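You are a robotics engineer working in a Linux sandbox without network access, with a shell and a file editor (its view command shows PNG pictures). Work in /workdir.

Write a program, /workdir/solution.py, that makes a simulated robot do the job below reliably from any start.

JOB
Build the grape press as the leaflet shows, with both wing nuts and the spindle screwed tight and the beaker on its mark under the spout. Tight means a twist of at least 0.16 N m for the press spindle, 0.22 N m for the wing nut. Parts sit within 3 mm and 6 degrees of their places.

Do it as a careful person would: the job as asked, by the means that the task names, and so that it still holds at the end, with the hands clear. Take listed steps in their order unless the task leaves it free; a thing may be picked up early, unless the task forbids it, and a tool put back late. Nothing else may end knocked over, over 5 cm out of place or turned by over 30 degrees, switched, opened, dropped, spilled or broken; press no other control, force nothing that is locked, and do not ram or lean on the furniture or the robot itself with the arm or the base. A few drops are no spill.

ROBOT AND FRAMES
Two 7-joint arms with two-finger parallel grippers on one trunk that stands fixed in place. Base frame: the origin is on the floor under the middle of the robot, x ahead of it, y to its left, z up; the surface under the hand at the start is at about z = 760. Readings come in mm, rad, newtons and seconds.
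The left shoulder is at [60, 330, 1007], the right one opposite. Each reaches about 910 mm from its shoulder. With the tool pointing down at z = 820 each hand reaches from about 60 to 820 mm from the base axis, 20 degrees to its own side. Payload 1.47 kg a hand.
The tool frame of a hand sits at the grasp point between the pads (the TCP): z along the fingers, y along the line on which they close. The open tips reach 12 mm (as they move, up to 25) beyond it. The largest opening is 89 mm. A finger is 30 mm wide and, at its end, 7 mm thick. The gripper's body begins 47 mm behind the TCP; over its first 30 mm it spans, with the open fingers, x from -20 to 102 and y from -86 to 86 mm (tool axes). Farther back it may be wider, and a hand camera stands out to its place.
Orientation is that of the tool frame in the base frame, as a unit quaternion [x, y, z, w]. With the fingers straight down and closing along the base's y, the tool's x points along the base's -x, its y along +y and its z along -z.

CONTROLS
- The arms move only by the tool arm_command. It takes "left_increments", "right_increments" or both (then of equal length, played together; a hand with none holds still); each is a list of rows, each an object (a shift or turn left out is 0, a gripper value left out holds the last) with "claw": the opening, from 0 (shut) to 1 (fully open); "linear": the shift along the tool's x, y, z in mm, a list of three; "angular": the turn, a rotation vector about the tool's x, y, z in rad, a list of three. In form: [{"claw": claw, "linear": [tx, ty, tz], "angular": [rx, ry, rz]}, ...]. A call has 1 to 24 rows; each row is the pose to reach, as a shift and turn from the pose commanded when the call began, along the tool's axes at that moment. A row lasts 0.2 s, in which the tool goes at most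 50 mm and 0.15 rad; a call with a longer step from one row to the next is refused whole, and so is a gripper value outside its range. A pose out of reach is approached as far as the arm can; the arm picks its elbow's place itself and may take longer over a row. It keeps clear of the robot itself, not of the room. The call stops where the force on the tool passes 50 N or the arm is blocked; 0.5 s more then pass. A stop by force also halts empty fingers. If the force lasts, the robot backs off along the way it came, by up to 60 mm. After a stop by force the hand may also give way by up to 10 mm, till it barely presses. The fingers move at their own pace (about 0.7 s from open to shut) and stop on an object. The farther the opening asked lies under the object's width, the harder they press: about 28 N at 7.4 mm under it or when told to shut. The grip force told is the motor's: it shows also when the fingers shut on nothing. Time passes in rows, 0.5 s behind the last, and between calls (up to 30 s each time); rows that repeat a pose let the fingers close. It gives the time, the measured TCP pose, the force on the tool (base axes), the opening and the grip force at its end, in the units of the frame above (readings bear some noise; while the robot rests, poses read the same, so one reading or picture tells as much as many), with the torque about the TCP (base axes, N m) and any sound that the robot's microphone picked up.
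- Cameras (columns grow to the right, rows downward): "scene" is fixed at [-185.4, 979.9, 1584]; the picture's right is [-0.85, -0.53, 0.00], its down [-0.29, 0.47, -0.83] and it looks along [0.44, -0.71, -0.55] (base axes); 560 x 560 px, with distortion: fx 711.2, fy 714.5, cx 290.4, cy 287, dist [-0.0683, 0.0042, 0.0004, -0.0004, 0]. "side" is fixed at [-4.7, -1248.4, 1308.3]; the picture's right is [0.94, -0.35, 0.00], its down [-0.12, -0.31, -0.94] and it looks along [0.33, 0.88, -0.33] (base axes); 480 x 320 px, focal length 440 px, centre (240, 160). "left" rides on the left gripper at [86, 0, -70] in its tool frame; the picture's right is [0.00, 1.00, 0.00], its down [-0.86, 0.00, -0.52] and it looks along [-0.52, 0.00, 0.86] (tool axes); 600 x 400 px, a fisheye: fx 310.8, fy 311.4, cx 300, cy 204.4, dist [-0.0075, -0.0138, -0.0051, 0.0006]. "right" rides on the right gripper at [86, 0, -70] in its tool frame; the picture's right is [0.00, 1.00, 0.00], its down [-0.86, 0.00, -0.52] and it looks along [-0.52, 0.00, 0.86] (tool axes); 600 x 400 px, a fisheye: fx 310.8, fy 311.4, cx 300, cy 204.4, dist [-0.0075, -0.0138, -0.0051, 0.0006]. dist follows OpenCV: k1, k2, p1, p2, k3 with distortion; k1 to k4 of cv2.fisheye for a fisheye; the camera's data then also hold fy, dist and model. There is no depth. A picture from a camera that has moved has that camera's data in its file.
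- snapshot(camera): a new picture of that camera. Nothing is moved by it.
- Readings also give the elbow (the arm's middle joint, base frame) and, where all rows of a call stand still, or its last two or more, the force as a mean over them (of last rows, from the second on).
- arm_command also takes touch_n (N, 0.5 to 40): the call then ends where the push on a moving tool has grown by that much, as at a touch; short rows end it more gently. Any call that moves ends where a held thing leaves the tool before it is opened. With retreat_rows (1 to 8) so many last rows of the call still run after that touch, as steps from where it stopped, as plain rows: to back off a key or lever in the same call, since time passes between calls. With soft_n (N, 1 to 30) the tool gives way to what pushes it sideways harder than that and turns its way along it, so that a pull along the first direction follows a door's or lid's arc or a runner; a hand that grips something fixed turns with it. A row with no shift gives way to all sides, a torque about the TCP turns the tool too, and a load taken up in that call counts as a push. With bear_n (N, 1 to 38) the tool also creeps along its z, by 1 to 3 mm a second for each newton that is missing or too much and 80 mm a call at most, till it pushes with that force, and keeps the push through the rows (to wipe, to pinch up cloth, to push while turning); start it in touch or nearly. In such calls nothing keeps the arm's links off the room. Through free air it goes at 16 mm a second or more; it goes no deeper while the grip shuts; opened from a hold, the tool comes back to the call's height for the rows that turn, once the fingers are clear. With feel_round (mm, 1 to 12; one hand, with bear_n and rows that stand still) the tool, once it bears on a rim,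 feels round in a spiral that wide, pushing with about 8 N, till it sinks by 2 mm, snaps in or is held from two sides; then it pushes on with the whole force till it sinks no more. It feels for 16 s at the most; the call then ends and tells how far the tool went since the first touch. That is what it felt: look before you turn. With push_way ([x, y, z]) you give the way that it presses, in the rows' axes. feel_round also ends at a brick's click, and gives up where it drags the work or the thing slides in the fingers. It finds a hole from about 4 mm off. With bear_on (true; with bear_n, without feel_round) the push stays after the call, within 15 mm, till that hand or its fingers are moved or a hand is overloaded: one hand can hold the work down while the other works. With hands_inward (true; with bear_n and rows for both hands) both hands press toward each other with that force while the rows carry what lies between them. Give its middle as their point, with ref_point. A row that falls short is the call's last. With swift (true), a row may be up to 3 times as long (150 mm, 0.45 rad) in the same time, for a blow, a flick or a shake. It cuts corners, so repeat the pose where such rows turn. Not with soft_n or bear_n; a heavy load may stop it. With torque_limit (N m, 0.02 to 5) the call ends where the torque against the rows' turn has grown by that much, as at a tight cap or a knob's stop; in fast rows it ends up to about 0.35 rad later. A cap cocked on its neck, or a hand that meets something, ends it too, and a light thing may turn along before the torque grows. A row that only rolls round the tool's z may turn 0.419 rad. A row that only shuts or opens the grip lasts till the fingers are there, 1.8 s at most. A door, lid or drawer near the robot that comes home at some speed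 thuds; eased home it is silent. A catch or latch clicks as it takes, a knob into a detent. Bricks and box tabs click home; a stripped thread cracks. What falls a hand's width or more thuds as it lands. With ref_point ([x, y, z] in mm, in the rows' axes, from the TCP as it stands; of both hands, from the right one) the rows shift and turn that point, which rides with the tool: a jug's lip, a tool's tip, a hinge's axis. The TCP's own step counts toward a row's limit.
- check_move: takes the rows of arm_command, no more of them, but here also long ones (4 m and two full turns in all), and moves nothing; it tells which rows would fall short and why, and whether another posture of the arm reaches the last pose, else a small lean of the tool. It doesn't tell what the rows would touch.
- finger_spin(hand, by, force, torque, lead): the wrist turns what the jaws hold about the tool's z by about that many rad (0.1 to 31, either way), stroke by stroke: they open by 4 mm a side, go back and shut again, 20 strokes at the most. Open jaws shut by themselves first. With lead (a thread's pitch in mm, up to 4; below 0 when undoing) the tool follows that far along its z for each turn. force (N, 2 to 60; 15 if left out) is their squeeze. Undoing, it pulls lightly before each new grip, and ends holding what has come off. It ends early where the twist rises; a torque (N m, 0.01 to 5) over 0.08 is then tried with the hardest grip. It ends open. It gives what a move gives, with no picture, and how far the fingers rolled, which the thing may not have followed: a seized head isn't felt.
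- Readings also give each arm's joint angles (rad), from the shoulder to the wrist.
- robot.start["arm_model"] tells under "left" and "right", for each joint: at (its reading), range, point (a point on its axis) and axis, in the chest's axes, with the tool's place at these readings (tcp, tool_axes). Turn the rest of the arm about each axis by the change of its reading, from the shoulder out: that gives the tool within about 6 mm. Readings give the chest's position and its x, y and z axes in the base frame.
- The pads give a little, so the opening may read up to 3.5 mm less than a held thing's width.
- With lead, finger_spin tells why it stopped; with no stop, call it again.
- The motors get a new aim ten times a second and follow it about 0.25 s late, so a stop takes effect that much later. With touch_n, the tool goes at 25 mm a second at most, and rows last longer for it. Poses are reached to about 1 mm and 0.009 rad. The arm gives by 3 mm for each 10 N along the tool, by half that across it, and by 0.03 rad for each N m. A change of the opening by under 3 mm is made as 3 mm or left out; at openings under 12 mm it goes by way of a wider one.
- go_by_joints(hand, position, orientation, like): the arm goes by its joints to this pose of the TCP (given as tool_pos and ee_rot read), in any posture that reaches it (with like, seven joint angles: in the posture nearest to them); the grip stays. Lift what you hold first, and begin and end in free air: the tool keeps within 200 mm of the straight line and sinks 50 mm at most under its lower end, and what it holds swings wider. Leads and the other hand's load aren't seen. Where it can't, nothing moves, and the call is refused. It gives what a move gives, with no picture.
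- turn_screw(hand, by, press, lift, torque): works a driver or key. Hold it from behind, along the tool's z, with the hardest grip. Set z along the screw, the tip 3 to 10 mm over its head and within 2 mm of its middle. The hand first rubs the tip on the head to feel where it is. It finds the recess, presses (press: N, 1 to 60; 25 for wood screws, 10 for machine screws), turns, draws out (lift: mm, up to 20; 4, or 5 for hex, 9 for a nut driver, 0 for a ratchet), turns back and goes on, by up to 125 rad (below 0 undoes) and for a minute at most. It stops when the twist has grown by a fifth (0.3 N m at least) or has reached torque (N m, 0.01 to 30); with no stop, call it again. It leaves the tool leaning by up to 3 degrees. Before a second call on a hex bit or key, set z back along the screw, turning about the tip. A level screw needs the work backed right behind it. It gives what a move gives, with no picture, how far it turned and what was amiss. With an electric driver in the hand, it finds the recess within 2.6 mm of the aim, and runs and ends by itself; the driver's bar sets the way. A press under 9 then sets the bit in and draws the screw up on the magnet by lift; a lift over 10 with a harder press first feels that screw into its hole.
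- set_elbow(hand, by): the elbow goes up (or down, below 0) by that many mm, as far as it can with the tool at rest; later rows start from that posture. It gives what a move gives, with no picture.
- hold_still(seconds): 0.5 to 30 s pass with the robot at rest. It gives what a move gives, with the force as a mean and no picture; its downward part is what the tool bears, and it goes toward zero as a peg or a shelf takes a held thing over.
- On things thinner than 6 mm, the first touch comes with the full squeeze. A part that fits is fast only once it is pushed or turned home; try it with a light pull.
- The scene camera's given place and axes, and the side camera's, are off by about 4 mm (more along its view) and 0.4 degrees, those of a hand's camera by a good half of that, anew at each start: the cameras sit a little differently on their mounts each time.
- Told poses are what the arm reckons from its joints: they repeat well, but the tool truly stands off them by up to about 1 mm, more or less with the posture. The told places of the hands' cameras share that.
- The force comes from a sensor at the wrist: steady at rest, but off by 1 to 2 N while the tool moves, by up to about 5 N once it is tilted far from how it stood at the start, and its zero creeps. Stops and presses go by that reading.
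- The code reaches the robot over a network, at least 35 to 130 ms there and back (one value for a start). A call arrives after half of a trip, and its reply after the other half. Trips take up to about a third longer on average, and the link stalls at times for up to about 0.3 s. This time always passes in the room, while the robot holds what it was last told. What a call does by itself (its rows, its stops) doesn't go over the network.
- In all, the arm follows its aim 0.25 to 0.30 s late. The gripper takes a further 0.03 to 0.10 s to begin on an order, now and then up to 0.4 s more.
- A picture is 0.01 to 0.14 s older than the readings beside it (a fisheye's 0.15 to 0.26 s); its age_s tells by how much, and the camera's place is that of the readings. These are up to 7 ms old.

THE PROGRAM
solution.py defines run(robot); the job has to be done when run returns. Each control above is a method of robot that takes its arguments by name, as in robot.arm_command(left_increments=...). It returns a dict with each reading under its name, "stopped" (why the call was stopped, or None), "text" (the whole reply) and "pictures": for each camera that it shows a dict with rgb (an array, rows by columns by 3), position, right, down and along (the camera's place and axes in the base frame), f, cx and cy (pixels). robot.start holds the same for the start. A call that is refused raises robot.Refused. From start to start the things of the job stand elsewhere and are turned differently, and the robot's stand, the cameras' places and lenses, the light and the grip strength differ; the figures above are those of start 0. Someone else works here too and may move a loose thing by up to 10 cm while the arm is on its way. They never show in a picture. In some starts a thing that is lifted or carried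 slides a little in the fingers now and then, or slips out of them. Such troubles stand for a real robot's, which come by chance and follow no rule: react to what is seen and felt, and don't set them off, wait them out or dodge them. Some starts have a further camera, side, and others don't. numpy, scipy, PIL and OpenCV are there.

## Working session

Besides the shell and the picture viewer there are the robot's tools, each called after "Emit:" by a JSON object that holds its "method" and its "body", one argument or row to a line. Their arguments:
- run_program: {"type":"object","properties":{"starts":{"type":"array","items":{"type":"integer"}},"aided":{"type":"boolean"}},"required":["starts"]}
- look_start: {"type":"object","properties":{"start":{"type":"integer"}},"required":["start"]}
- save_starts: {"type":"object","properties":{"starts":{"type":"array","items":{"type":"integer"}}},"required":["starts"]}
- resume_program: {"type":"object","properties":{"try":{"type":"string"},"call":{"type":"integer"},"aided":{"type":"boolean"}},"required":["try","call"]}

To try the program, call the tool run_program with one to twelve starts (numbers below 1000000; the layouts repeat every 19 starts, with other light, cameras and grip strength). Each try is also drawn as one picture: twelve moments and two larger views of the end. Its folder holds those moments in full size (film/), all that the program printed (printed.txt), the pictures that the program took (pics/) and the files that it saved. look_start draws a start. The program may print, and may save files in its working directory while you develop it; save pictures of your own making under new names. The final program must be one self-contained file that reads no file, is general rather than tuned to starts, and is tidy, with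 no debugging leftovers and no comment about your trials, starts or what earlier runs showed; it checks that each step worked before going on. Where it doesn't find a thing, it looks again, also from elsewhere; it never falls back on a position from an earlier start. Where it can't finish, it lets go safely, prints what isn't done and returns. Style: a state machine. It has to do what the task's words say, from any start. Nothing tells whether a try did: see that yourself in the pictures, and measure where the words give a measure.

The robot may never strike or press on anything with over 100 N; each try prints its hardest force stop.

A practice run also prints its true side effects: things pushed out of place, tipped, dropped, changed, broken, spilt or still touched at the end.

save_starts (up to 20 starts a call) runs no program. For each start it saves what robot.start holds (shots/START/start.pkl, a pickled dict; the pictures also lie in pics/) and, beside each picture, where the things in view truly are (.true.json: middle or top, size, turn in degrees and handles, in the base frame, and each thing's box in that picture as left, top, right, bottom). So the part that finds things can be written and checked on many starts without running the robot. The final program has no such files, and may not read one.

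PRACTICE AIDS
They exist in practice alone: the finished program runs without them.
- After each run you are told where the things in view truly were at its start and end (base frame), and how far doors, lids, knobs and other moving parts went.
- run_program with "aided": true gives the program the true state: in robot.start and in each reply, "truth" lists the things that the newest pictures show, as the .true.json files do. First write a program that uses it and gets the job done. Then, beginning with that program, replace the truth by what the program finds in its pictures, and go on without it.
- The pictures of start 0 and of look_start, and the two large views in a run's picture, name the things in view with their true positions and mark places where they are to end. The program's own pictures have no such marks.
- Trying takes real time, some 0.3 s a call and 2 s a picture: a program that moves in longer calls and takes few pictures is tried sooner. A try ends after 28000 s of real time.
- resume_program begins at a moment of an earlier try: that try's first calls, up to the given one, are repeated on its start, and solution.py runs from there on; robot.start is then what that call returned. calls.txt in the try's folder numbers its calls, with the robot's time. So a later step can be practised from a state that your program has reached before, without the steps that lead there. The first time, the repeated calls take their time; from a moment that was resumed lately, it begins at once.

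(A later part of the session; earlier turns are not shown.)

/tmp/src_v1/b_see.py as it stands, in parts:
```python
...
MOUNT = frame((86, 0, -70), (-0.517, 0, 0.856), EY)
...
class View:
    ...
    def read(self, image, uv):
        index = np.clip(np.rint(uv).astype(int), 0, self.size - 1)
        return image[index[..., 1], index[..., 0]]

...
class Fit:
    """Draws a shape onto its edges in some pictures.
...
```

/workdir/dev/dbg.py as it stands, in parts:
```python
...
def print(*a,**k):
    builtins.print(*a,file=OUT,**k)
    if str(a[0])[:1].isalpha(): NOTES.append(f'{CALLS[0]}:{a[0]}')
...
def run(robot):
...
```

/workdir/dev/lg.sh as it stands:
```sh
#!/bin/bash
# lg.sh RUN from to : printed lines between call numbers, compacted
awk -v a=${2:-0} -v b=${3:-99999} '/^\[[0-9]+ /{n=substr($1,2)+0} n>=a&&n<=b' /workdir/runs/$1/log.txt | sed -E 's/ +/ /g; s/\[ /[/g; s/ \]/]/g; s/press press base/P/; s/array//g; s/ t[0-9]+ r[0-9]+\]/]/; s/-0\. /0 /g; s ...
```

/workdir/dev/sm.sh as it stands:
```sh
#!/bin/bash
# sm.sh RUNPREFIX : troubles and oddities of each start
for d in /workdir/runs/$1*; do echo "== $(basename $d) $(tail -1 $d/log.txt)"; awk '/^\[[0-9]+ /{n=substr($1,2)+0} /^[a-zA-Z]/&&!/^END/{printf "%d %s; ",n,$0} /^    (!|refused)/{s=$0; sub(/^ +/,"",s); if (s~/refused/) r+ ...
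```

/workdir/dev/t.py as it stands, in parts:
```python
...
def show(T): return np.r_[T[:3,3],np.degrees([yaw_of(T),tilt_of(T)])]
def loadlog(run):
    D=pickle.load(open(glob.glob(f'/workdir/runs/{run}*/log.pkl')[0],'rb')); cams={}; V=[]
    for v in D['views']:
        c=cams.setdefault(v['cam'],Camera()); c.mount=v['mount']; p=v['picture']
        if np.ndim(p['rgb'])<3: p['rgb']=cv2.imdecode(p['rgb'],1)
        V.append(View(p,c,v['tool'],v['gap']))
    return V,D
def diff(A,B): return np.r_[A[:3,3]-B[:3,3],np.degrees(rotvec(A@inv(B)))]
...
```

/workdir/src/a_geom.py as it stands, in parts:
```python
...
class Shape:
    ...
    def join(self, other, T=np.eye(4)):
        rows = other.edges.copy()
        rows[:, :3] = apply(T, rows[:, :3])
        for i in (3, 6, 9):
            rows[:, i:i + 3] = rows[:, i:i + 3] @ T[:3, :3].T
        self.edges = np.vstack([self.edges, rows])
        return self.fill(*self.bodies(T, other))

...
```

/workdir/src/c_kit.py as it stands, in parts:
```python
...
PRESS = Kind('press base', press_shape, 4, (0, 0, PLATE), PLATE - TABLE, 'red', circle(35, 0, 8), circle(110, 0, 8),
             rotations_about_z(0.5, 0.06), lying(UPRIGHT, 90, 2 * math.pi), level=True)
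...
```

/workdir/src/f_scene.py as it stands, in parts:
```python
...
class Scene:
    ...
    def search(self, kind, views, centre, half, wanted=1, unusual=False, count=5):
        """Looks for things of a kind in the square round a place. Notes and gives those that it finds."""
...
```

View /workdir/pics/a.png

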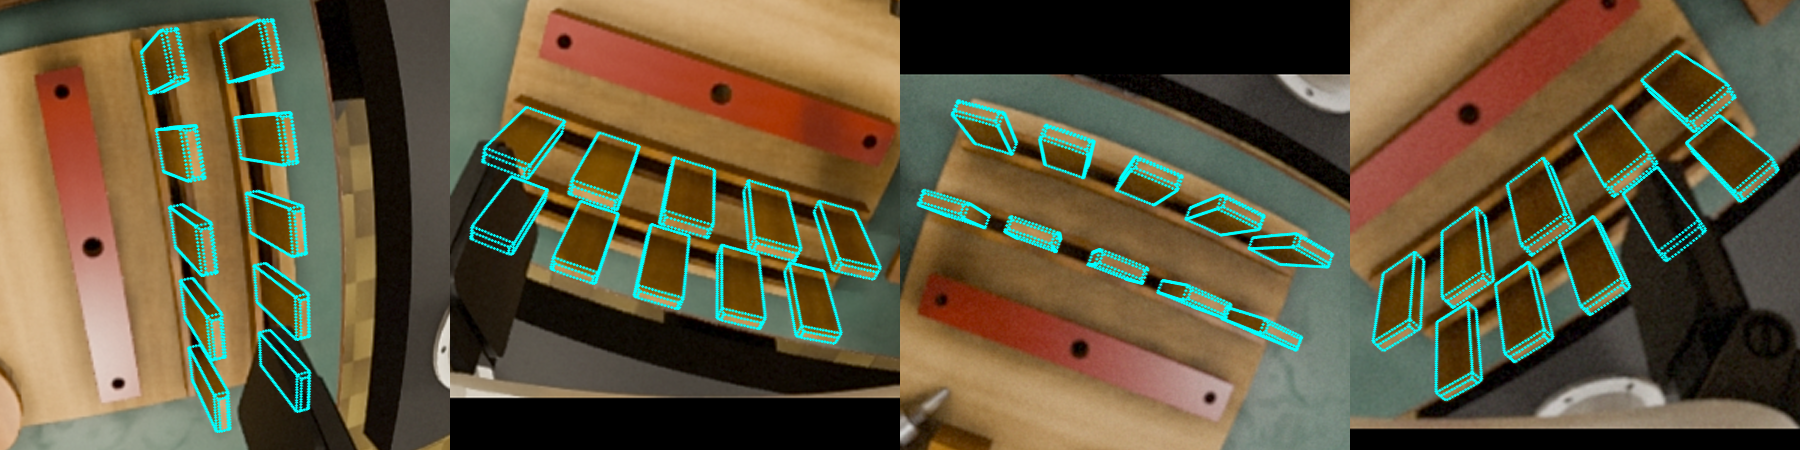

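```bash
cd /workdir; dev/sm.sh 021 1100; cat runs/021_start25/calls.txt | head -5
```

```text
== 021_start19 END calls 815 t1328 real 1399 cpu 79 left 0
359 plunger, approach: it is not where it was; 428 wing nut, grasp: it has left the fingers; 574 wing nut, approach: it is not where it was; 692 spindle, approach: it is not where it was; 812 The grape press is built.;  refused:0
== 021_start20 END calls 415 t696 real 676 cpu 117 left 9
414 Not done: stave, lower hoop, top ring, plunger, yoke, wing nut, wing nut, spindle, beaker;  refused:0
== 021_start21 END calls 882 t1440 real 1409 cpu 94 left 0
{! 302 ['left hand out of reach, approached as far as the arm can: row } 291 lower hoop, approach: the left arm was stopped on its way; {! 322 ['stopped in row 1 (left hand): the held thing left the tool; th} 321 lower hoop, transport: the left arm was stopped on its way; 381 top ring, check: it does not sit right; {! 496 ['heard: thud', 'stopped (right hand): the held thing left the t} 493 wing nut, transport: the right arm was stopped on its way; 652 wing nut, align: it has left the fingers; 878 The grape press is built.;  refused:7
== 021_start22 END calls 764 t1254 real 1301 cpu 58 left 0
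636 spindle, approach: it is not where it was; 760 The grape press is built.;  refused:5
== 021_start23 END calls 772 t1221 real 1257 cpu 57 left 0
768 The grape press is built.;  refused:4
== 021_start24 END calls 792 t1305 real 1342 cpu 87 left 0
{! 350 ['stopped in row 5 (left hand): the held thing left the tool; th} 349 plunger, transport: the left arm was stopped on its way; 414 wing nut, grasp: the fingers did not take it; 654 spindle, approach: it is not where it was; 752 beaker, approach: it is not where it was; 789 The grape press is built.;  refused:1
== 021_start25 END calls 615 t1067 real 971 cpu 150 left 4
251 stave, approach: it is not where it was; 270 stave, approach: it is not where it was; 336 lower hoop, grasp: the fingers met something; 387 top ring, grasp: the fingers met something; 614 Not done: wing nut, wing nut, spindle, beaker;  refused:0
== 021_start26 END calls 844 t1391 real 1426 cpu 96 left 0
319 top ring, approach: it is not where it was; 409 wing nut, grasp: the fingers did not take it; 431 wing nut, grasp: the fingers did not take it; 452 wing nut, grasp: the fingers did not take it; 482 wing nut, grasp: the fingers did not take it; 597 wing nut, approach: it is not where it was; 616 wing nut, grasp: the fingers did not take it; 841 The grape press is built.;  refused:1
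== 021_start27 END calls 802 t1310 real 1385 cpu 100 left 0
496 wing nut, grasp: the fingers did not take it; 517 wing nut, grasp: the fingers did not take it; 539 wing nut, grasp: the fingers did not take it; 799 The grape press is built.;  refused:0
== 021_start28 END calls 407 t697 real 718 cpu 119 left 9
406 Not done: stave, lower hoop, top ring, plunger, yoke, wing nut, wing nut, spindle, beaker;  refused:0
== 021_start29 END calls 815 t1418 real 1402 cpu 98 left 0
395 wing nut, grasp: the fingers did not take it; 520 wing nut, seat: it has left the fingers; 543 wing nut, grasp: the fingers met something; 687 spindle, approach: it is not where it was; 811 The grape press is built.;  refused:1
== 021_start30 END calls 766 t1252 real 1273 cpu 54 left 0
642 spindle, approach: it is not where it was; 763 The grape press is built.;  refused:0
1 2.3 s go_by_joints
2 4.7 s go_by_joints
3 6.1 s go_by_joints
4 7.3 s hold_still
5 7.4 s snapshot
```

```bash
cd /workdir; dev/lg.sh 021_start25 245 460 | cut -c1-700; dev/lg.sh 021_start25 21 40 | cut -c1-900
```

```text
[247] release 
[249] check  | P v[43] m0.77 e1241 d[-1.1 0.3 0 0 0.1 -0.1] | rec stave v[43] m0.77 e67 d[-0.4 -0.2 0.8 0 0.4 0.8] | off [-0.4 -0.6 1.3 -0.1 0.4 0.7]
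[251] seated 
[251] next_step === 8 stave
[251] plan  | right w9 c0.45/0.15 15>15 final [433. 324. 808.]
[251] approach  | rec stave v[44] m0.22 e-28 d[-1. 2.1 0 0 0 0.] |stave, approach: it is not where it was
[258] recover 
[258] find  | rec stave v[45, 46, 47] m0.74 e209 d[-0.1 -0.3 -0.3 -0.3 -0.1 -0.4]
[270] plan  | right w9 c0.45/0.15 15>15 final [433. 324. 808.]
[270] approach  | rec stave v[48] m0.30 e-14 d[-1.1 2.2 0 0 0 0.] |stave, approach: it is not where it was
[275] recover 
[275] find  | rec stave v[49, 50, 51] m0.70 e187 d[0 0.1 0.2 0.1 0.2 0.]
[286] plan  | left w9 c0.46/0.15 15>15 final [433. 324. 808.]
[286] approach  | rec stave v[52] m0.65 e47 d[-0.4 0.1 0.1 0 0. 0.]
[290] grasp  | feel free [-0.1 0.5 0.2] F[-0.8 0.3 -0.5] | shut 9.1 F[-0.8 0.4 -0.4] | load [0.2 -0.3 -0.4]
[295] transport 
[298] align  | hand stave v53 m0.67 d[0.7 -0.4 0.8 0.4 0.7 -0.3] | P v[53] m0.74 e1073 d[-0.9 -0.2 -0.1 0 0 0.1]
[300] seat  | feel free [0.5 -0.7 2.6] F[-1.6 1.6 3.2]
[304] release 
[306] check  | P v[54] m0.76 e1113 d[-0.1 0.4 -0.1 0 0. -0.] | rec stave v[54] m0.82 e72 d[-0.3 0.6 1. 0.3 0.4 -0.5] | off [0.2 -0.2 1.2 0.3 0.2 -0.6]
[308] seated 
[308] next_step === 9 stave
[308] plan  | left w9 c0.34/0.09 0>0 final [378. 324. 808.]
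[308] approach  | rec stave v[55] m0.80 e79 d[-0.3 0 0 0 0 0.]
[312] grasp  | feel free [-0.1 -0.3 -0.] F[-0.8 0.2 -0.3] | shut 8.8 F[-0.7 0.3 -0.3] | load [0.1 0 -0.1]
[316] transport 
[318] align  | hand stave v56 m0.62 d[-0.2 -0.3 0.4 0.2 0.1 -0.2] | P v[56] m0.73 e1202 d[-0.2 0.2 -0.1 0 0. 0.]
[320] seat  | feel free [0. 0.1 2.9] F[-1.7 0.8 3.3]
[324] release 
[326] check  | P v[57] m0.75 e1145 d[-0.3 0 0.3 0 0. 0.] | rec stave v[57] m0.77 e61 d[-0.4 0.5 0.5 1. 0.3 0.1] | off [-0.5 0.1 0.6 0.6 0.4 0.4]
[328] seated 
[328] next_step === 10 lower hoop
[328] plan  | right w7 c0.80/0.43 0>0 final [428. -324. 778.]
[328] approach  | rec lower hoop v[58] m0.83 e250 d[-1.2 -1.2 -0.6 0 0 0.]
[336] grasp  | feel touch [0.9 0.2 14.9] F[0. 0.6 0.8] |lower hoop, grasp: the fingers met something
[339] recover 
[341] find  | rec lower hoop v[59, 60, 61] m0.52 e347 d[-1.8 2.1 -5.4 3.2 0.2 -1.] | search lower hoop v[59, 60, 61] {'unusual': False} 0.8s [] | search lower hoop v[59, 60, 61] {'unusual': True} 14.4s [] | search lower hoop v[62, 63, 64] {'unusual': False} 0.7s [(([423.1, -318.7, 777.7]), ([-0., 0., 1.]), 90)]
[361] plan  | right w7 c0.80/0.43 0>0 final [423. -319. 778.]
[361] approach  | rec lower hoop v[65] m0.65 e108 d[0.8 1.5 -0.4 0 0 0.]
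[365] grasp  | feel free [0.1 0.1 0.7] F[-0.3 0.4 0.4] | shut 8.1 F[-0.4 0.4 0.8] | load [0.3 0.3 -0.9]
[370] transport 
[373] align  | hand lower hoop v66 m0.61 d[0. -0.3 0 0 0.1 -0.1] | P v[66] m0.79 e910 d[2.5 0.8 -0.3 0 0 0.6]
[375] seat  | feel free [1.3 0.5 3.1] F[-0.8 -0.3 3.8]
[379] release 
[381] check  | P v[67] m0.75 e789 d[-0.3 -0.3 -0.2 0 0 0.1] | rec lower hoop v[67] m0.71 e200 d[0.1 0.2 0.1 0.1 -0.2 0.2] | off [1.6 0.4 0.5 0.4 -0.5 0.5]
[383] seated 
[383] next_step === 11 top ring
[383] plan  | right w7 c0.49/0.21 0>0 final [582. -322. 780.]
[383] approach  | rec top ring v[68] m0.64 e130 d[1.1 -2.8 -0.8 0 0 -0.]
[387] grasp  | feel touch [0.3 0.5 20.3] F[-0.7 0.2 1.1] |top ring, grasp: the fingers met something
[390] recover 
[392] find  | rec top ring v[69, 70, 71] m0.63 e604 d[-1.6 3.3 -4.8 2.5 1.9 -0.3]
[403] plan  | right w7 c0.75/0.56 3>0 final [582. -322. 774.]
[403] approach  | rec top ring v[72] m0.58 e70 d[-2.2 3.1 -0.3 0 0 -0.]
[407] grasp  | feel free [0.3 -0.3 -0.4] F[-0.5 0.4 0.9] | shut 8.1 F[-0.4 0.5 1.4] | load [0.1 0.1 -1.3]
[412] transport 
[415] align  | hand top ring v73 m0.64 d[0.1 -0.4 -0.5 0 0.1 -0.1] | P v[73] m0.72 e798 d[-0.3 -0.1 -0.1 0 0 -0.1]
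[417] seat  | feel free [0.7 0.3 0.6] F[-0.6 0.5 0.1]
[421] release 
[423] check  | P v[74] m0.66 e583 d[-0.3 0 0 0 0 -0.] | rec top ring v[74] m0.69 e147 d[1.5 0.4 1.1 -0.1 -0.2 0.4] | off [1.9 0.8 -0.8 -0.2 -0.2 0.2]
[425] seated 
[425] next_step === 12 plunger
[425] plan  | left w24 c0.17/0.07 0>0 final [622. 332. 815.]
[425] approach  | rec plunger v[75] m0.64 e123 d[-0.7 0.7 -0.3 0 0. -0.]
[431] grasp  | feel free [0.1 0.1 0.4] F[-0.3 0 0.] | shut 26.0 F[-0.6 -0.2 0.] | load [0.3 -0.1 -1.4]
[435] transport 
[438] align  | hand plunger v76 m0.74 d[0.9 -0.1 -0.8 0 0.2 0.] | P v[76] m0.59 e471 d[-3. -0.9 0.1 0 0 -0.6]
[440] seat  | feel touch [0.5 -0.5 4.1] F[-0.4 0 -0.1] | feel touch [-0.6 0.6 4.1] F[-0.9 0.2 0.2]
[445] release 
[447] check  | P v[77] m0.56 e500 d[0.4 -0.1 0 0. -0.1 0.] | rec plunger v[77] m0.76 e121 d[-0.4 -0.1 -0.7 -0.2 -0.2 0.2] | off [0.2 0.4 0.9 0 -0.3 -0.]
[449] seated 
[449] next_step === 13 yoke
[449] plan  | left w30 c0.39/0.23 0>0 final [493. 220. 779.]
[449] approach  | rec yoke v[78] m0.84 e214 d[0.5 0.5 -0.4 0 0 0.]
[454] grasp  | feel free [-0.6 -0.4 -0.6] F[-0.7 0.1 -0.2] | shut 29.9 F[-0.8 0 -0.3] | load [0. 0.2 -3.2]
[459] transport 

[38] survey_rack  | P v[12, 13, 14, 15] m0.82 e5180 d[-1.9 -2.8 0.1 0 0 -0.8] | mount [-2.9 1.1 3.4 -0.1 0.3 -0.] [516.6 -53. -0.6 -0.7 0.1] | search rack tray v[16, 17] {'count': 3} 0.6s [(([503.2, 220. , 769.8]), ([0., 0., 1.]), 0)] | search yoke v[16, 17] {} 1.6s [(([492.9, 220. , 778.8]), ([0., 0., 1.]), 0)] | search plunger v[16, 17] {} 0.3s [(([621.6, 331.8, 814.8]), ([-0., -0., 1.]), -4)] | search spindle v[16, 17, 18, 19] {'count': 4} 2.5s [(([652.7, 118.3, 793.6]), ([-0.8 , -0.28, 0.53]), -52)]
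```

```bash
cd /workdir; dev/lg.sh 021_start25 0 37 | cut -c1-1200; dev/lg.sh 021_start25 460 700 | cut -c1-1500; for s in 19 20 21 22 23 24 25 26 27 28 29 30; do grep -A0 -B1 "mount" runs/021_start$s/log.txt | sed -E 's/ +/ /g; s/press press base//' | tr '\n' ' ' | cut -c1-330; echo; done
```

```text
[0] find_press  | search press base v[0, 1] {'count': 3} 0.9s [(([518.2, -47.5, 834.]), ([-0., 0., 1.]), -1)] | search leaflet v[0, 1] {'count': 3} 0.1s [(([782.4, -69.5, 891.]), ([-0., -0., 1.]), 0)] | P v[2, 3, 4, 5] m0.57 e2149 d[0.3 -2.7 -0.7 -0.1 -0.1 0.7] | mount [-0.6 -2.4 0.9 -0.1 -0.1 -0.8] [518.4 -50.2 -0.6 0.1 0.1]
[20] survey_mat  | search mat tray v[6, 7] {'count': 3} 0.3s [(([507.4, -361.1, 769.9]), ([-0., 0., 1.]), 1)] | search top ring v[6, 7] {} 0.4s [(([581.8, -322.3, 779.7]), ([-0., 0., 1.]), 90)] | search lower hoop v[6, 7] {} 0.5s [(([428.5, -324.2, 777.8]), ([-0., 0., 1.]), 90)] | search beaker v[6, 7] {} 0.7s [(([594.4, -465.9, 779.3]), ([-0.05, 0.11, 0.99]), -9)] | search wing nut v[6, 7, 8, 9, 10, 11] {'count': 8} 9.1s []

[461] align  | hand yoke v79 m0.75 d[-0.4 -0.1 0.5 0 -0.3 -0.1] | P v[79] m0.48 e172 d[0.6 0.6 0.3 0 0.1 0.2]
[463] seat  | feel free [-0.3 -0.1 2.3] F[-0.8 -0.5 0.8]
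[467] release 
[469] check  | P v[80] m0.53 e382 d[-1. -0.6 0 0 0 -0.1] | rec yoke v[80] m0.79 e180 d[-0.3 0.1 -0.3 -0.1 0 0.] | off [0.3 0.1 -0.5 0.2 -0.3 -0.]
[471] seated 
[471] next_step === 14 wing nut
[471] find  | search wing nut v[81, 82, 83] {'unusual': False} 2.8s [] | search wing nut v[81, 82, 83] {'unusual': True} 3.6s [] | search wing nut v[84, 85, 86] {'unusual': False} 3.3s [] | search wing nut v[84, 85, 86] {'unusual': True} 5.0s [] | search wing nut v[87, 88, 89] {'unusual': False} 2.7s [] | search wing nut v[87, 88, 89] {'unusual': True} 3.6s [] | search wing nut v[90, 91, 92] {'unusual': False} 2.8s [] | search wing nut v[90, 91, 92] {'unusual': True} 3.9s [] | search wing nut v[93, 94, 95] {'unusual': False} 2.8s [] | search wing nut v[93, 94, 95] {'unusual': True} 3.6s [] | search wing nut v[96, 97, 98] {'unusual': False} 2.8s [] | search wing nut v[96, 97, 98] {'unusual': True} 3.9s [] | search wing nut v[99, 100, 101] {'unusual': False} 3.2s [] | search wing nut v[99, 100, 101] {'unusual': True} 3.9s [] | search wing nut v[102] {'unusual': False} 1.1s [] | search wing nut v[102] {'unusual': True} 1.3s [] | search wing nut v[103, 104, 105] {'unusual': False} 2.6s [] | search wing nut v[103, 104, 105] {'unusual': True} 3.3s [] | search wing nut v[106, 107, 108] {'unusual': False} 2.5s [] | search wing nut v[106, 107, 108] {'unusual': True} 3.5s [] | search wing nut v[109, 110, 111] {'unusual': False} 2.8s [] | search wing nut v[109, 110, 111] {'unusual': True} 3.6s [] | search wing nut v[112, 113, 114] {'unusual': False} 3.1s [] | search wing nut v[112, 113, 114] {'unusual': True} 4.2s [] | search wing nut v[115, 116, 117] {'unusual': False} 2.8s [] | search
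[614] give_up 
[614] finish  |Not done: wing nut, wing nut, spindle, beaker |END calls 615 t1067 real 971 cpu 150 left 4
  v[2, 3, 4, 5] m0.86 e5914 d[ 1.1 -0.5 -0. -0. -0. -0. ]  mount [-0.8 -0.1 -2.6 -0.2 0.1 -0. ] [414.6 -25.9 -0.2 -7.4 0. ] --   v[12, 13, 14, 15] m0.84 e5497 d[-0. 0.9 -0. 0. -0. -0.2]  mount [ 0.8 -0.6 -3.2 -0.2 0.1 0.2] [414.6 -25. -0.2 -7.6 0.1] 

  v[2, 3, 4, 5] m0.85 e5630 d[ 1.4 -0.2 -0. 0. -0. -0. ]  mount [ 1.1 0.7 -2.5 -0.1 -0.3 0. ] [ 496.3 -125.9 -0.3 2.9 0. ] --   v[12, 13, 14, 15] m0.87 e5841 d[ 1. 1.1 -0. 0. -0. 0.3]  mount [-2.9 -0.1 -1.8 -0.1 0. 0. ] [ 497.3 -124.8 -0.3 3.2 0.1] 

  v[2, 3, 4, 5] m0.87 e5940 d[ 1.2 -0.5 -0. -0. -0. -0.1]  mount [-0.2 0.5 -1.3 -0.2 -0.1 -0. ] [445.9 -75.2 -0.1 -3.8 0. ] --   v[12, 13, 14, 15] m0.89 e6015 d[ 1. -1.7 0. -0.1 -0. 0.1]  mount [-2.2 0.2 4.3 0.1 0.2 -0.4] [446.9 -76.9 -0.1 -3.7 0.1] 

  v[2, 3, 4, 5] m0.79 e4848 d[ 0.3 -0.7 0. 0. -0. 0.1]  mount [-0.1 -0.1 -2. -0. -0. -0.1] [ 429.6 -131.8 -0.1 -0.6 0. ] --   v[12, 13, 14, 15] m0.88 e5908 d[-0.3 -0. 0.1 0. -0. 0.1]  mount [-1.3 -0.4 0.6 0.1 0.1 -0.1] [ 429.3 -131.8 -0.1 -0.5 0. ] 

  v[2, 3, 4, 5] m0.89 e6150 d[ 2.3 0.4 -0. -0. -0. -0.1]  mount [-0.1 2. 0.6 -0.3 0. -0.2] [ 503.1 -170.7 0. -0.2 0. ] --   v[12, 13, 14, 15] m0.89 e6048 d[ 0.9 -2. 0. -0.1 -0.1 -0.1]  mount [-3.2 1.1 1.2 -0. -0. -0.1] [ 504. -172.7 0. -0.3 0.1] 

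  v[2, 3, 4, 5] m0.86 e5681 d[ 0.1 -0.6 0.1 0. -0. -0.2]  mount [-1.9 -1.2 0.8 -0.2 -0. 0.1] [ 518.9 -132.3 0.1 -2. 0. ] --   v[12, 13, 14, 15] m0.86 e5658 d[ 1.3 0.1 -0. 0. -0.1 0.2]  mount [-1.2 1.8 -2.4 -0.3 -0.1 -0.2] [ 520.2 -132.1 0.1 -1.8 0.1] 

  v[2, 3, 4, 5] m0.57 e2149 d[ 0.3 -2.7 -0.7 -0.1 -0.1 0.7]  mount [-0.6 -2.4 0.9 -0.1 -0.1 -0.8] [518.4 -50.2 -0.6 0.1 0.1] --   v[12, 13, 14, 15] m0.82 e5180 d[-1.9 -2.8 0.1 0. -0. -0.8]  mount [-2.9 1.1 3.4 -0.1 0.3 -0. ] [516.6 -53. -0.6 -0.7 0.1] 

  v[2, 3, 4, 5] m0.88 e5961 d[ 0.9 -1. 0. -0. -0. 0.2]  mount [-0.1 -0.4 0.4 -0.2 -0.2 -0.3] [480.3 -27.2 0. 3.4 0. ] --   v[12, 13, 14, 15] m0.89 e6090 d[ 0.5 -0. -0. -0. -0. -0.2]  mount [-0.8 -0.5 -1.8 -0.1 -0.1 -0.2] [480.7 -27.2 0. 3.2 0.1] 

  v[2, 3, 4, 5] m0.87 e5746 d[-0.5 -1.2 0. -0. -0.1 -0. ]  mount [-3.2 -0.7 1.2 0.2 0.3 0.2] [ 543. -179.6 0.2 -4. 0.1] --   v[12, 13, 14, 15] m0.86 e5799 d[ 0. -1.2 -0. -0. -0. -0.1]  mount [-2.5 1.2 -0.2 -0. 0.1 0.2] [ 543. -180.8 0.2 -4.1 0.1] 

  v[2, 3, 4, 5] m0.87 e5846 d[ 0.3 1.3 0. 0. -0. 0.1]  mount [ 1.4 0.5 -0.4 -0. 0.3 -0.1] [453. -69.4 -0. -0. 0. ] --   v[12, 13, 14, 15] m0.78 e4730 d[ 0.4 -0.8 -0.1 -0. -0. 0.2]  mount [ 5. 2. -5.5 -0.1 -0.1 -0.2] [453.4 -70.2 -0.2 0.1 0. ] 

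  v[2, 3, 4, 5] m0.85 e5640 d[ 0.4 -1. -0. -0. -0. 0.1]  mount [-1.1 -1.2 1.4 -0.1 -0.1 -0.1] [ 476.2 -162.7 0. 0.8 0. ] --   v[12, 13, 14, 15] m0.82 e5191 d[-0.9 -0.7 0. 0. 0. -0.1]  mount [-1.3 -0. 3.8 0.1 0. 0.1] [ 475.4 -163.4 0.1 0.7 0. ] 

  v[2, 3, 4, 5] m0.87 e5855 d[ 1.4 -0.5 0. -0. -0. 0.1]  mount [-1.7 0.3 3. -0.2 -0.1 -0.1] [ 553.6 -120.2 0.2 -0. 0. ] --   v[12, 13, 14, 15] m0.89 e6128 d[ 1.7 -1.2 -0. -0.1 -0.1 0. ]  mount [ 1.4 -0.1 -3.9 0. 0.1 0. ] [ 555.3 -121.4 0.2 -0. 0.1] 
```

```bash
cd /workdir; cat > /tmp/q2.py <<'E'
exec(open('/workdir/dev/t.py').read())
for s in [25,28,22,29,19,21]:
    V,D=loadlog(f'021_start{s}')
    for f in [f for f in D['fits'] if f[0]=='press'][:2]:
        views=[V[i] for i in f[2]]; cam=views[0].camera; give=5 if f[2][0]==2 else 1
        for reaches in ((6,5,4,3,2,1.5),(10,9,8,7,6,5,4,3,2,2,1.5),(6,6,6,6,5,5,4,4,3,3,2,2,1.5)):
            cam.mount=MOUNT.copy(); t=time.time()
            g=Fit(PRESS.shape,f[3],views,(give,give,0.4,1e-3,1e-3,give/100),camera=cam).run(*reaches)
            print(s,f[2][0],len(reaches),round(g.match,2),diff(cam.mount,MOUNT),show(g.T),round(time.time()-t,1))
E
OPENBLAS_NUM_THREADS=1 timeout -s INT 500 python3 /tmp/q2.py
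```

```text
25 2 6 0.57 [-0.59 -2.45  0.88 -0.11 -0.12 -0.83] [518.44 -50.21  -0.63   0.1    0.1 ] 0.1
25 2 11 0.88 [-4.15 -0.03 -0.24 -0.02 -0.3  -0.26] [514.74 -51.6    0.    -0.59   0.02] 0.2
25 2 13 0.88 [-4.15 -0.02 -0.24 -0.02 -0.3  -0.25] [514.75 -51.59   0.    -0.59   0.02] 0.3
25 12 6 0.82 [-2.88  1.05  3.38 -0.05  0.32 -0.04] [516.56 -52.98  -0.56  -0.65   0.09] 0.1
25 12 11 0.82 [-2.88  1.05  3.39 -0.05  0.32 -0.05] [516.58 -52.98  -0.56  -0.65   0.09] 0.2
25 12 13 0.82 [-2.88  1.04  3.39 -0.05  0.32 -0.04] [516.58 -52.99  -0.56  -0.65   0.09] 0.3
28 2 6 0.87 [ 1.41  0.45 -0.36 -0.02  0.27 -0.14] [452.99 -69.41  -0.04  -0.03   0.03] 0.1
28 2 11 0.87 [ 1.41  0.44 -0.36 -0.02  0.26 -0.15] [453.   -69.41  -0.04  -0.02   0.03] 0.2
28 2 13 0.87 [ 1.42  0.46 -0.35 -0.02  0.26 -0.14] [453.02 -69.42  -0.04  -0.03   0.03] 0.3
28 12 6 0.78 [ 5.02  2.   -5.49 -0.09 -0.1  -0.18] [453.43 -70.22  -0.16   0.13   0.03] 0.1
28 12 11 0.78 [ 5.01  2.03 -5.46 -0.09 -0.1  -0.16] [453.5  -70.26  -0.16   0.11   0.04] 0.2
28 12 13 0.78 [ 5.01  2.03 -5.46 -0.09 -0.1  -0.16] [453.5  -70.27  -0.16   0.11   0.04] 0.3
22 2 6 0.79 [-0.07 -0.06 -2.   -0.01 -0.03 -0.15] [ 429.59 -131.76   -0.11   -0.6     0.02] 0.1
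22 2 11 0.79 [-0.08 -0.04 -2.   -0.02 -0.03 -0.13] [ 429.6  -131.75   -0.1    -0.62    0.03] 0.2
22 2 13 0.79 [-0.08 -0.06 -1.99 -0.01 -0.03 -0.14] [ 429.61 -131.78   -0.1    -0.61    0.03] 0.3
22 12 6 0.88 [-1.35 -0.41  0.57  0.06  0.14 -0.05] [ 429.25 -131.79   -0.05   -0.51    0.04] 0.1
22 12 11 0.88 [-1.35 -0.42  0.58  0.06  0.14 -0.05] [ 429.27 -131.8    -0.05   -0.51    0.04] 0.2
22 12 13 0.88 [-1.34 -0.43  0.58  0.06  0.14 -0.05] [ 429.27 -131.81   -0.05   -0.51    0.04] 0.3
29 2 6 0.85 [-1.07 -1.22  1.39 -0.1  -0.09 -0.12] [ 476.22 -162.74    0.03    0.81    0.02] 0.1
29 2 11 0.85 [-1.07 -1.22  1.39 -0.1  -0.09 -0.13] [ 476.22 -162.74    0.03    0.81    0.02] 0.2
29 2 13 0.85 [-1.07 -1.18  1.4  -0.1  -0.09 -0.11] [ 476.21 -162.74    0.03    0.79    0.01] 0.3
29 12 6 0.82 [-1.25 -0.01  3.77  0.07  0.04  0.11] [ 475.35 -163.39    0.06    0.74    0.01] 0.1
29 12 11 0.82 [-1.25 -0.02  3.79  0.07  0.04  0.11] [ 475.37 -163.4     0.06    0.73    0.01] 0.2
29 12 13 0.82 [-1.25 -0.03  3.78  0.07  0.04  0.1 ] [ 475.38 -163.41    0.06    0.74    0.01] 0.3
19 2 6 0.86 [-0.78 -0.14 -2.59 -0.16  0.11 -0.03] [414.58 -25.95  -0.19  -7.37   0.05] 0.1
19 2 11 0.86 [-0.78 -0.15 -2.59 -0.16  0.11 -0.03] [414.6  -25.96  -0.19  -7.37   0.05] 0.2
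19 2 13 0.86 [-0.77 -0.14 -2.57 -0.16  0.1  -0.03] [414.58 -25.95  -0.19  -7.38   0.05] 0.3
19 12 6 0.84 [ 0.84 -0.6  -3.2  -0.15  0.08  0.21] [414.57 -25.02  -0.23  -7.56   0.05] 0.1
19 12 11 0.85 [ 0.84 -0.62 -3.2  -0.15  0.08  0.2 ] [414.59 -25.    -0.22  -7.55   0.06] 0.3
19 12 13 0.84 [ 0.83 -0.61 -3.21 -0.15  0.08  0.2 ] [414.58 -25.01  -0.22  -7.56   0.05] 0.3
21 2 6 0.87 [-0.22  0.47 -1.28 -0.24 -0.13 -0.01] [445.9  -75.21  -0.14  -3.77   0.02] 0.1
21 2 11 0.88 [-0.22  0.48 -1.28 -0.24 -0.13 -0.  ] [445.88 -75.2   -0.14  -3.78   0.01] 0.3
21 2 13 0.87 [-0.21  0.47 -1.27 -0.24 -0.13 -0.01] [445.87 -75.21  -0.14  -3.77   0.01] 0.3
21 12 6 0.89 [-2.16  0.22  4.25  0.12  0.2  -0.36] [446.9  -76.89  -0.12  -3.67   0.09] 0.1
21 12 11 0.89 [-2.16  0.23  4.26  0.12  0.2  -0.36] [446.89 -76.89  -0.12  -3.67   0.09] 0.3
21 12 13 0.89 [-2.15  0.24  4.26  0.12  0.2  -0.35] [446.89 -76.89  -0.12  -3.68   0.09] 0.3
```

```bash
cd /workdir; f(){ dev/lg.sh 021_start$1 $2 $3 | grep -E "approach|find|plan" | cut -c1-330; }; echo 19; f 19 359 380; f 19 574 595; f 19 692 712; echo 22; f 22 636 660; echo 24; f 24 654 675; f 24 752 772; echo 26; f 26 319 340; f 26 597 615; echo 29; f 29 687 705; echo 30; f 30 642 662; for s in 19 22 24 29 30; do grep "search spindle" runs/021_start$s/log.txt | head -1 | sed -E 's/ +/ /g; s/array//g'; done
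```

```text
19
[359] plan  | left w24 c0.17/0.07 0>0 final [493. 340. 815.]
[359] approach  | rec plunger v[62] m0.06 e-164 d[-0.3 0.3 0 0. 0 -0.] |plunger, approach: it is not where it was
[365] find  | rec plunger v[63, 64, 65] m0.08 e-465 d[1.2 3.3 0.5 3.8 0 -0.1] | search plunger v[63, 64, 65] {'unusual': False} 0.5s [(([471.5, 319.1, 814.8]), ([0., -0., 1.]), -3)]
[376] plan  | left w24 c0.17/0.07 0>0 final [471. 319. 815.]
[376] approach  | rec plunger v[66] m0.75 e178 d[-0.2 -0.4 0.3 0 0 0.]
[574] plan  | right w40 c1.73/0.19 37>60 final [378. -443. 778.]
[574] approach  | rec wing nut v[86] m0.15 e-42 d[0 0.9 0 0. 0 0.] |wing nut, approach: it is not where it was
[581] find  | rec wing nut v[87, 88, 89] m0.14 e-161 d[-1.6 -0.4 -1.2 -10.7 7.7 6.4] | search wing nut v[87, 88, 89] {'unusual': False} 3.4s [(([385.1, -453.5, 771.2]), ([-0.91, 0.32, 0.26]), 62)]
[593] plan  | right w40 c2.22/0.76 17>75 final [385. -454. 771.]
[593] approach  | rec wing nut v[90] m0.65 e57 d[-0.2 -0.1 0.1 0 0 -0.]
[692] plan  | left w52 c0.81/0.18 25>45 final [551. 239. 796.]
[692] approach  | rec spindle v[95] m0.31 e-19 d[1. -0.6 0 0 0. 0.] |spindle, approach: it is not where it was
[698] find  | rec spindle v[96, 97, 98] m0.38 e-11 d[-4.4 2. -1.5 -4.4 -5. -0.1] | search spindle v[96, 97, 98] {'unusual': False} 2.2s [(([542.1, 241.3, 796.5]), ([0.19, 0.92, 0.34]), 170)]
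[709] plan  | left w52 c0.94/0.18 26>45 final [542. 241. 797.]
[709] approach  | rec spindle v[99] m0.58 e46 d[-0.3 -0.1 -0.1 0 0 -0.]
22
[636] plan  | right w52 c0.61/0.04 24>45 final [542. 57. 797.]
[636] approach  | rec spindle v[80] m0.32 e-16 d[-0.3 1. 0 0 0. 0.] |spindle, approach: it is not where it was
[641] find  | rec spindle v[81, 82, 83] m0.69 e180 d[1.5 3.3 -1.6 -7. 3.5 1.]
[652] plan  | right w52 c0.60/0.04 25>45 final [543. 60. 795.]
[652] approach  | rec spindle v[84] m0.57 e41 d[0. -0.1 0 0 0 0.]
24
[654] plan  | left w52 c0.87/0.11 20>45 final [655. 125. 795.]
[654] approach  | rec spindle v[85] m0.36 e-4 d[-1.9 1. 0.1 0 0 0.] |spindle, approach: it is not where it was
[660] find  | rec spindle v[86, 87, 88] m0.70 e192 d[-2.6 2.2 -1.4 -5.3 -6.3 0.1]
[671] plan  | left w52 c0.86/0.18 16>45 final [652. 127. 794.]
[671] approach  | rec spindle v[89] m0.63 e55 d[0. -0.6 0.2 0 0 -0.]
[752] plan  | right w48 c0.32/0.16 9>15 final [551. -564. 784.]
[752] approach  | rec beaker v[94] m0.32 e-26 d[3. -1.7 0.1 0 0 -0.] |beaker, approach: it is not where it was
[756] find  | rec beaker v[95, 96, 97] m0.64 e263 d[4.4 -4.4 -0.2 -4.5 0 -0.5]
[767] plan  | right w48 c0.31/0.16 4>15 final [555. -567. 784.]
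[767] approach  | rec beaker v[98] m0.64 e89 d[0.2 -0.4 0 0 0. 0.]
26
[319] plan  | right w7 c0.48/0.21 0>0 final [531. -272. 780.]
[319] approach  | rec top ring v[53] m0.05 e-189 d[-0.8 -0.9 0 0 0 0.] |top ring, approach: it is not where it was
[323] find  | rec top ring v[54, 55, 56] m0.05 e-1113 d[0.4 -0.4 2.1 0.9 0.7 1.9] | search top ring v[54, 55, 56] {'unusual': False} 0.9s [(([467.5, -268.9, 779.7]), ([-0., 0., 1.]), 91)]
[334] plan  | right w7 c0.48/0.21 0>0 final [467. -269. 780.]
[334] approach  | rec top ring v[57] m0.76 e194 d[-0.1 0.4 -0.4 0 0 0.]
[597] plan  | right w40 c1.69/0.36 38>60 final [310. -444. 778.]
[597] approach  | rec wing nut v[90] m0.36 e-7 d[0.7 1.6 0.1 0 0. -0.] |wing nut, approach: it is not where it was
[601] find  | rec wing nut v[91, 92, 93] m0.73 e212 d[0.7 1.6 -0.3 -8.8 0.4 0.6]
[612] plan  | right w40 c1.09/0.42 20>21 PERCH [311. -442. 778.]
[612] approach  | rec wing nut v[94] m0.74 e76 d[-0.1 -0.2 -0.1 0 0 -0.]
29
[687] plan  | left w52 c1.37/0.25 17>60 final [581. 26. 796.]
[687] approach  | rec spindle v[93] m0.34 e-13 d[1.2 2.7 -0.1 0 0 0.] |spindle, approach: it is not where it was
[693] find  | rec spindle v[94, 95, 96] m0.28 e-73 d[0.1 1.3 -1.7 3.2 0.5 -1.7] | search spindle v[94, 95, 96] {'unusual': False} 2.3s [(([590.9, 24.4, 796.2]), ([-0.27, -0.9 , 0.35]), -13)]
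[703] plan  | left w52 c1.01/0.21 14>60 final [591. 24. 796.]
[703] approach  | rec spindle v[97] m0.83 e80 d[-0.3 0.5 -0.2 0 0 0.]
30
[642] plan  | left w52 c0.88/0.18 24>45 final [640. 145. 796.]
[642] approach  | rec spindle v[82] m0.39 e-0 d[-2.6 0 -0.1 0 0 -0.] |spindle, approach: it is not where it was
[647] find  | rec spindle v[83, 84, 85] m0.75 e220 d[-3.3 0.5 -0.8 -1.2 -8.5 0.3]
[658] plan  | left w52 c0.88/0.18 25>45 final [636. 145. 796.]
[658] approach  | rec spindle v[86] m0.78 e66 d[-0.3 -0.6 0.4 0 0 -0.]
 search spindle v[16, 17, 18, 19] {'count': 4} 2.3s [(([551.4, 238.5, 796.4]), ([0.33, 0.88, 0.35]), 171)]
 search spindle v[16, 17, 18, 19] {'count': 4} 2.9s [(([541.8, 56.8, 796.6]), ([ 0.86, -0.37, 0.36]), 78)]
 search spindle v[16, 17, 18, 19] {'count': 4} 2.4s [(([655.2, 124.8, 795. ]), ([-0.49, -0.72, 0.5 ]), -19)]
 search spindle v[16, 17, 18, 19] {'count': 4} 2.7s [(([580.5, 25.6, 796.3]), ([-0.4 , -0.85, 0.34]), -14)]
 search spindle v[16, 17, 18, 19] {'count': 4} 2.3s [(([639.7, 144.6, 796.5]), ([0.08, 0.93, 0.36]), 171)]
```

```bash
cd /workdir; cat > /tmp/q3.py <<'E'
import re,glob,sys
for d in sorted(glob.glob(f'/workdir/runs/{sys.argv[1]}*')):
    kind=None; cur=None; out=[]
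    for l in open(d+'/log.txt'):
        m=re.search(r'=== \d+ (.*)',l)
        if m: kind=m.group(1)
        m=re.match(r'\[(\d+) ',l)
        if m: call=int(m.group(1))
        if kind!=(sys.argv[2] if len(sys.argv)>2 else 'wing nut'): continue
        m=re.match(r'    (left|right) (w\d+) (c\S+) (\S+) (\w+)',l)
        if m: cur=[f'{call} {m.group(1)[0]} {m.group(2)} {m.group(3)} {m.group(4)} {m.group(5)[0]}']; out.append(cur)
        elif cur is None: continue
        elif l.startswith('    shut') and len(cur)<3 and not any('g=' in c for c in cur): cur.append('g='+l.split()[1])
        elif l.startswith('    hand'): cur.append(re.sub(r' +',' ',l[l.index(' m'):].strip()))
        elif re.match(r'[a-z]',l): cur.append('!!'+l.split(': ')[1].strip()[:22])
        elif 'check_home' in l: cur.append('OK')
    print(d[-2:]); [print('   ',' '.join(c)) for c in out]
E
python3 /tmp/q3.py 021
```

```text
19
    423 r w22 c1.40/0.18 3>0 P g=22.0 !!it has left the finger
    446 r w40 c0.65/0.19 4>15 P g=39.5 m0.75 d[ 0.5 -0.2 0.4 0.2 0.3 -0.2]
    478 l w40 c1.26/0.04 34>60 f g=39.9 m0.66 d[-0. 0. 0.6 0. -0.2 -0.1] OK
    574 r w40 c1.73/0.19 37>60 f !!it is not where it was
    593 r w40 c2.22/0.76 17>75 f g=39.5 m0.69 d[-0.5 0.1 0.8 -0.6 -1.2 0.3] OK
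20
21
    450 r w22 c1.31/0.03 12>0 P g=19.9 m0.22 d[ 0.4 0. 8.1 -0. 0.2 0.1]
    484 r w40 c1.48/0.03 27>75 f g=39.7 !!the right arm was stop
    508 r w22 c1.48/0.18 8>15 P g=22.1 m0.71 d[-0.6 0.1 -0.9 0.3 -0.5 -0.1]
    540 r w40 c1.09/0.04 36>60 f g=39.9 m0.68 d[-0.2 -0.5 0.7 0.6 -0.5 -0.8] OK
    637 r w22 c1.07/0.51 18>0 P g=22.1 !!it has left the finger
    664 r w40 c1.41/0.07 42>60 f g=39.9 m0.66 d[-0.5 -0.3 -0.1 0.2 -0.2 -0.5] OK
22
    384 r w40 c1.92/0.39 9>75 f g=39.7 m0.73 d[-0.2 -1.3 1.4 0.9 5.3 3.5] OK
    485 r w22 c0.90/0.26 20>0 P g=22.0 m0.74 d[-0.1 0. 0.5 0.3 0.9 -0.2]
    519 r w40 c0.98/0.03 35>60 f g=40.0 m0.65 d[-0.5 0.1 0.1 1.3 0.9 -1.6] OK
23
    383 r w40 c0.70/0.24 5>15 P g=39.0 m0.75 d[ 0.4 -0.4 0.2 0.5 0.1 -0.8]
    417 r w40 c0.93/0.02 34>60 f g=40.0 m0.70 d[-0.6 0. 0.8 -0.1 -1. 0.1] OK
    515 r w22 c1.09/0.51 20>0 P g=22.1 m0.78 d[-0.5 0.1 0. 0.2 0.6 -0.2]
    548 r w40 c0.96/0.02 35>60 f g=40.0 m0.75 d[-0.6 -0. 0.9 0. -1.1 -0.1] OK
24
    409 r w40 c0.71/0.30 0>0 f g=4.0 !!the fingers did not ta
    432 r w40 c1.01/0.51 0>0 f g=39.2 m0.74 d[-0.3 0. 0.4 -0.1 -0.8 -0.1] OK
    524 r w22 c1.42/0.07 25>30 P g=18.4 m0.14 d[-4.6 -0. 8.9 0.1 0.3 -0.1]
    557 r w40 c1.44/0.15 56>45 f g=39.6 m0.69 d[-0. -0.4 0.3 0.7 0.2 -0.5] OK
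25
26
    403 r w40 c2.07/0.18 4>90 f g=25.6 !!the fingers did not ta
    427 r w40 c0.66/0.18 5>15 P g=26.0 !!the fingers did not ta
    448 r w40 c0.98/0.53 4>15 P g=24.8 !!the fingers did not ta
    478 r w40 c0.74/0.27 4>15 P g=24.4 !!the fingers did not ta
    499 r w17 c1.00/0.08 33>45 f g=17.2 m0.82 d[-0.1 0. 1.1 0.3 0.5 0. ] OK
    597 r w40 c1.69/0.36 38>60 f !!it is not where it was
    612 r w40 c1.09/0.42 20>21 P g=16.4 !!the fingers did not ta
    634 r w40 c0.21/0.05 19>15 f g=39.6 m0.75 d[-1.1 0.3 0.4 -0.5 -0.9 0.5] OK
27
    385 r w40 c1.43/0.18 36>60 f g=39.7 m0.46 d[-0. -0.1 0.1 0.2 1.3 0.1] OK
    492 r w40 c2.90/0.93 11>90 f g=25.7 !!the fingers did not ta
    513 r w40 c2.08/0.14 12>90 f g=24.8 !!the fingers did not ta
    535 r w40 c2.28/0.35 11>90 f g=25.1 !!the fingers did not ta
    565 r w22 c1.48/0.23 3>15 P g=22.3 m0.72 d[-1. 0.1 1.1 0.4 -1.5 -1. ]
    597 r w40 c0.94/0.02 35>60 f g=40.0 m0.76 d[-0.5 0. 0.9 -0. -0.9 0.1] OK
28
29
    390 r w40 c0.97/0.51 6>15 P g=24.3 !!the fingers did not ta
    413 r w40 c0.03/0.03 0>0 f g=39.7 m0.75 d[ 0. 0.1 0.3 -0.3 -1. 0.3] OK
    505 r w40 c0.60/0.14 2>15 P g=39.2 m0.64 d[-0.7 -0.5 0.1 -0.1 -1.1 0.9] !!it has left the finger
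    538 r w40 c2.10/0.15 40>75 f !!the fingers met someth
    560 r w22 c1.43/0.05 30>0 P g=22.1 m0.67 d[-1. -0.4 1.5 -0.3 -1. 0.9]
    592 r w40 c1.29/0.04 17>75 f g=39.2 m0.76 d[-0.7 -0.1 -0.4 -1. 0.6 0.7] OK
30
    393 r w40 c0.69/0.19 4>30 P g=40.0 m0.69 d[-0.5 -0.2 0.2 -0.4 0.9 0.6]
    427 r w40 c0.93/0.02 34>60 f g=40.0 m0.79 d[-0. -0.1 0.1 0.6 0.6 -0.3] OK
    517 r w22 c0.73/0.15 14>0 P g=22.1 m0.77 d[-0.3 0. 0.1 0.4 -1.5 -0.2]
    550 r w40 c0.94/0.02 35>60 f g=40.0 m0.68 d[-0.5 0.1 1.2 -0. -1.1 0.1] OK
```

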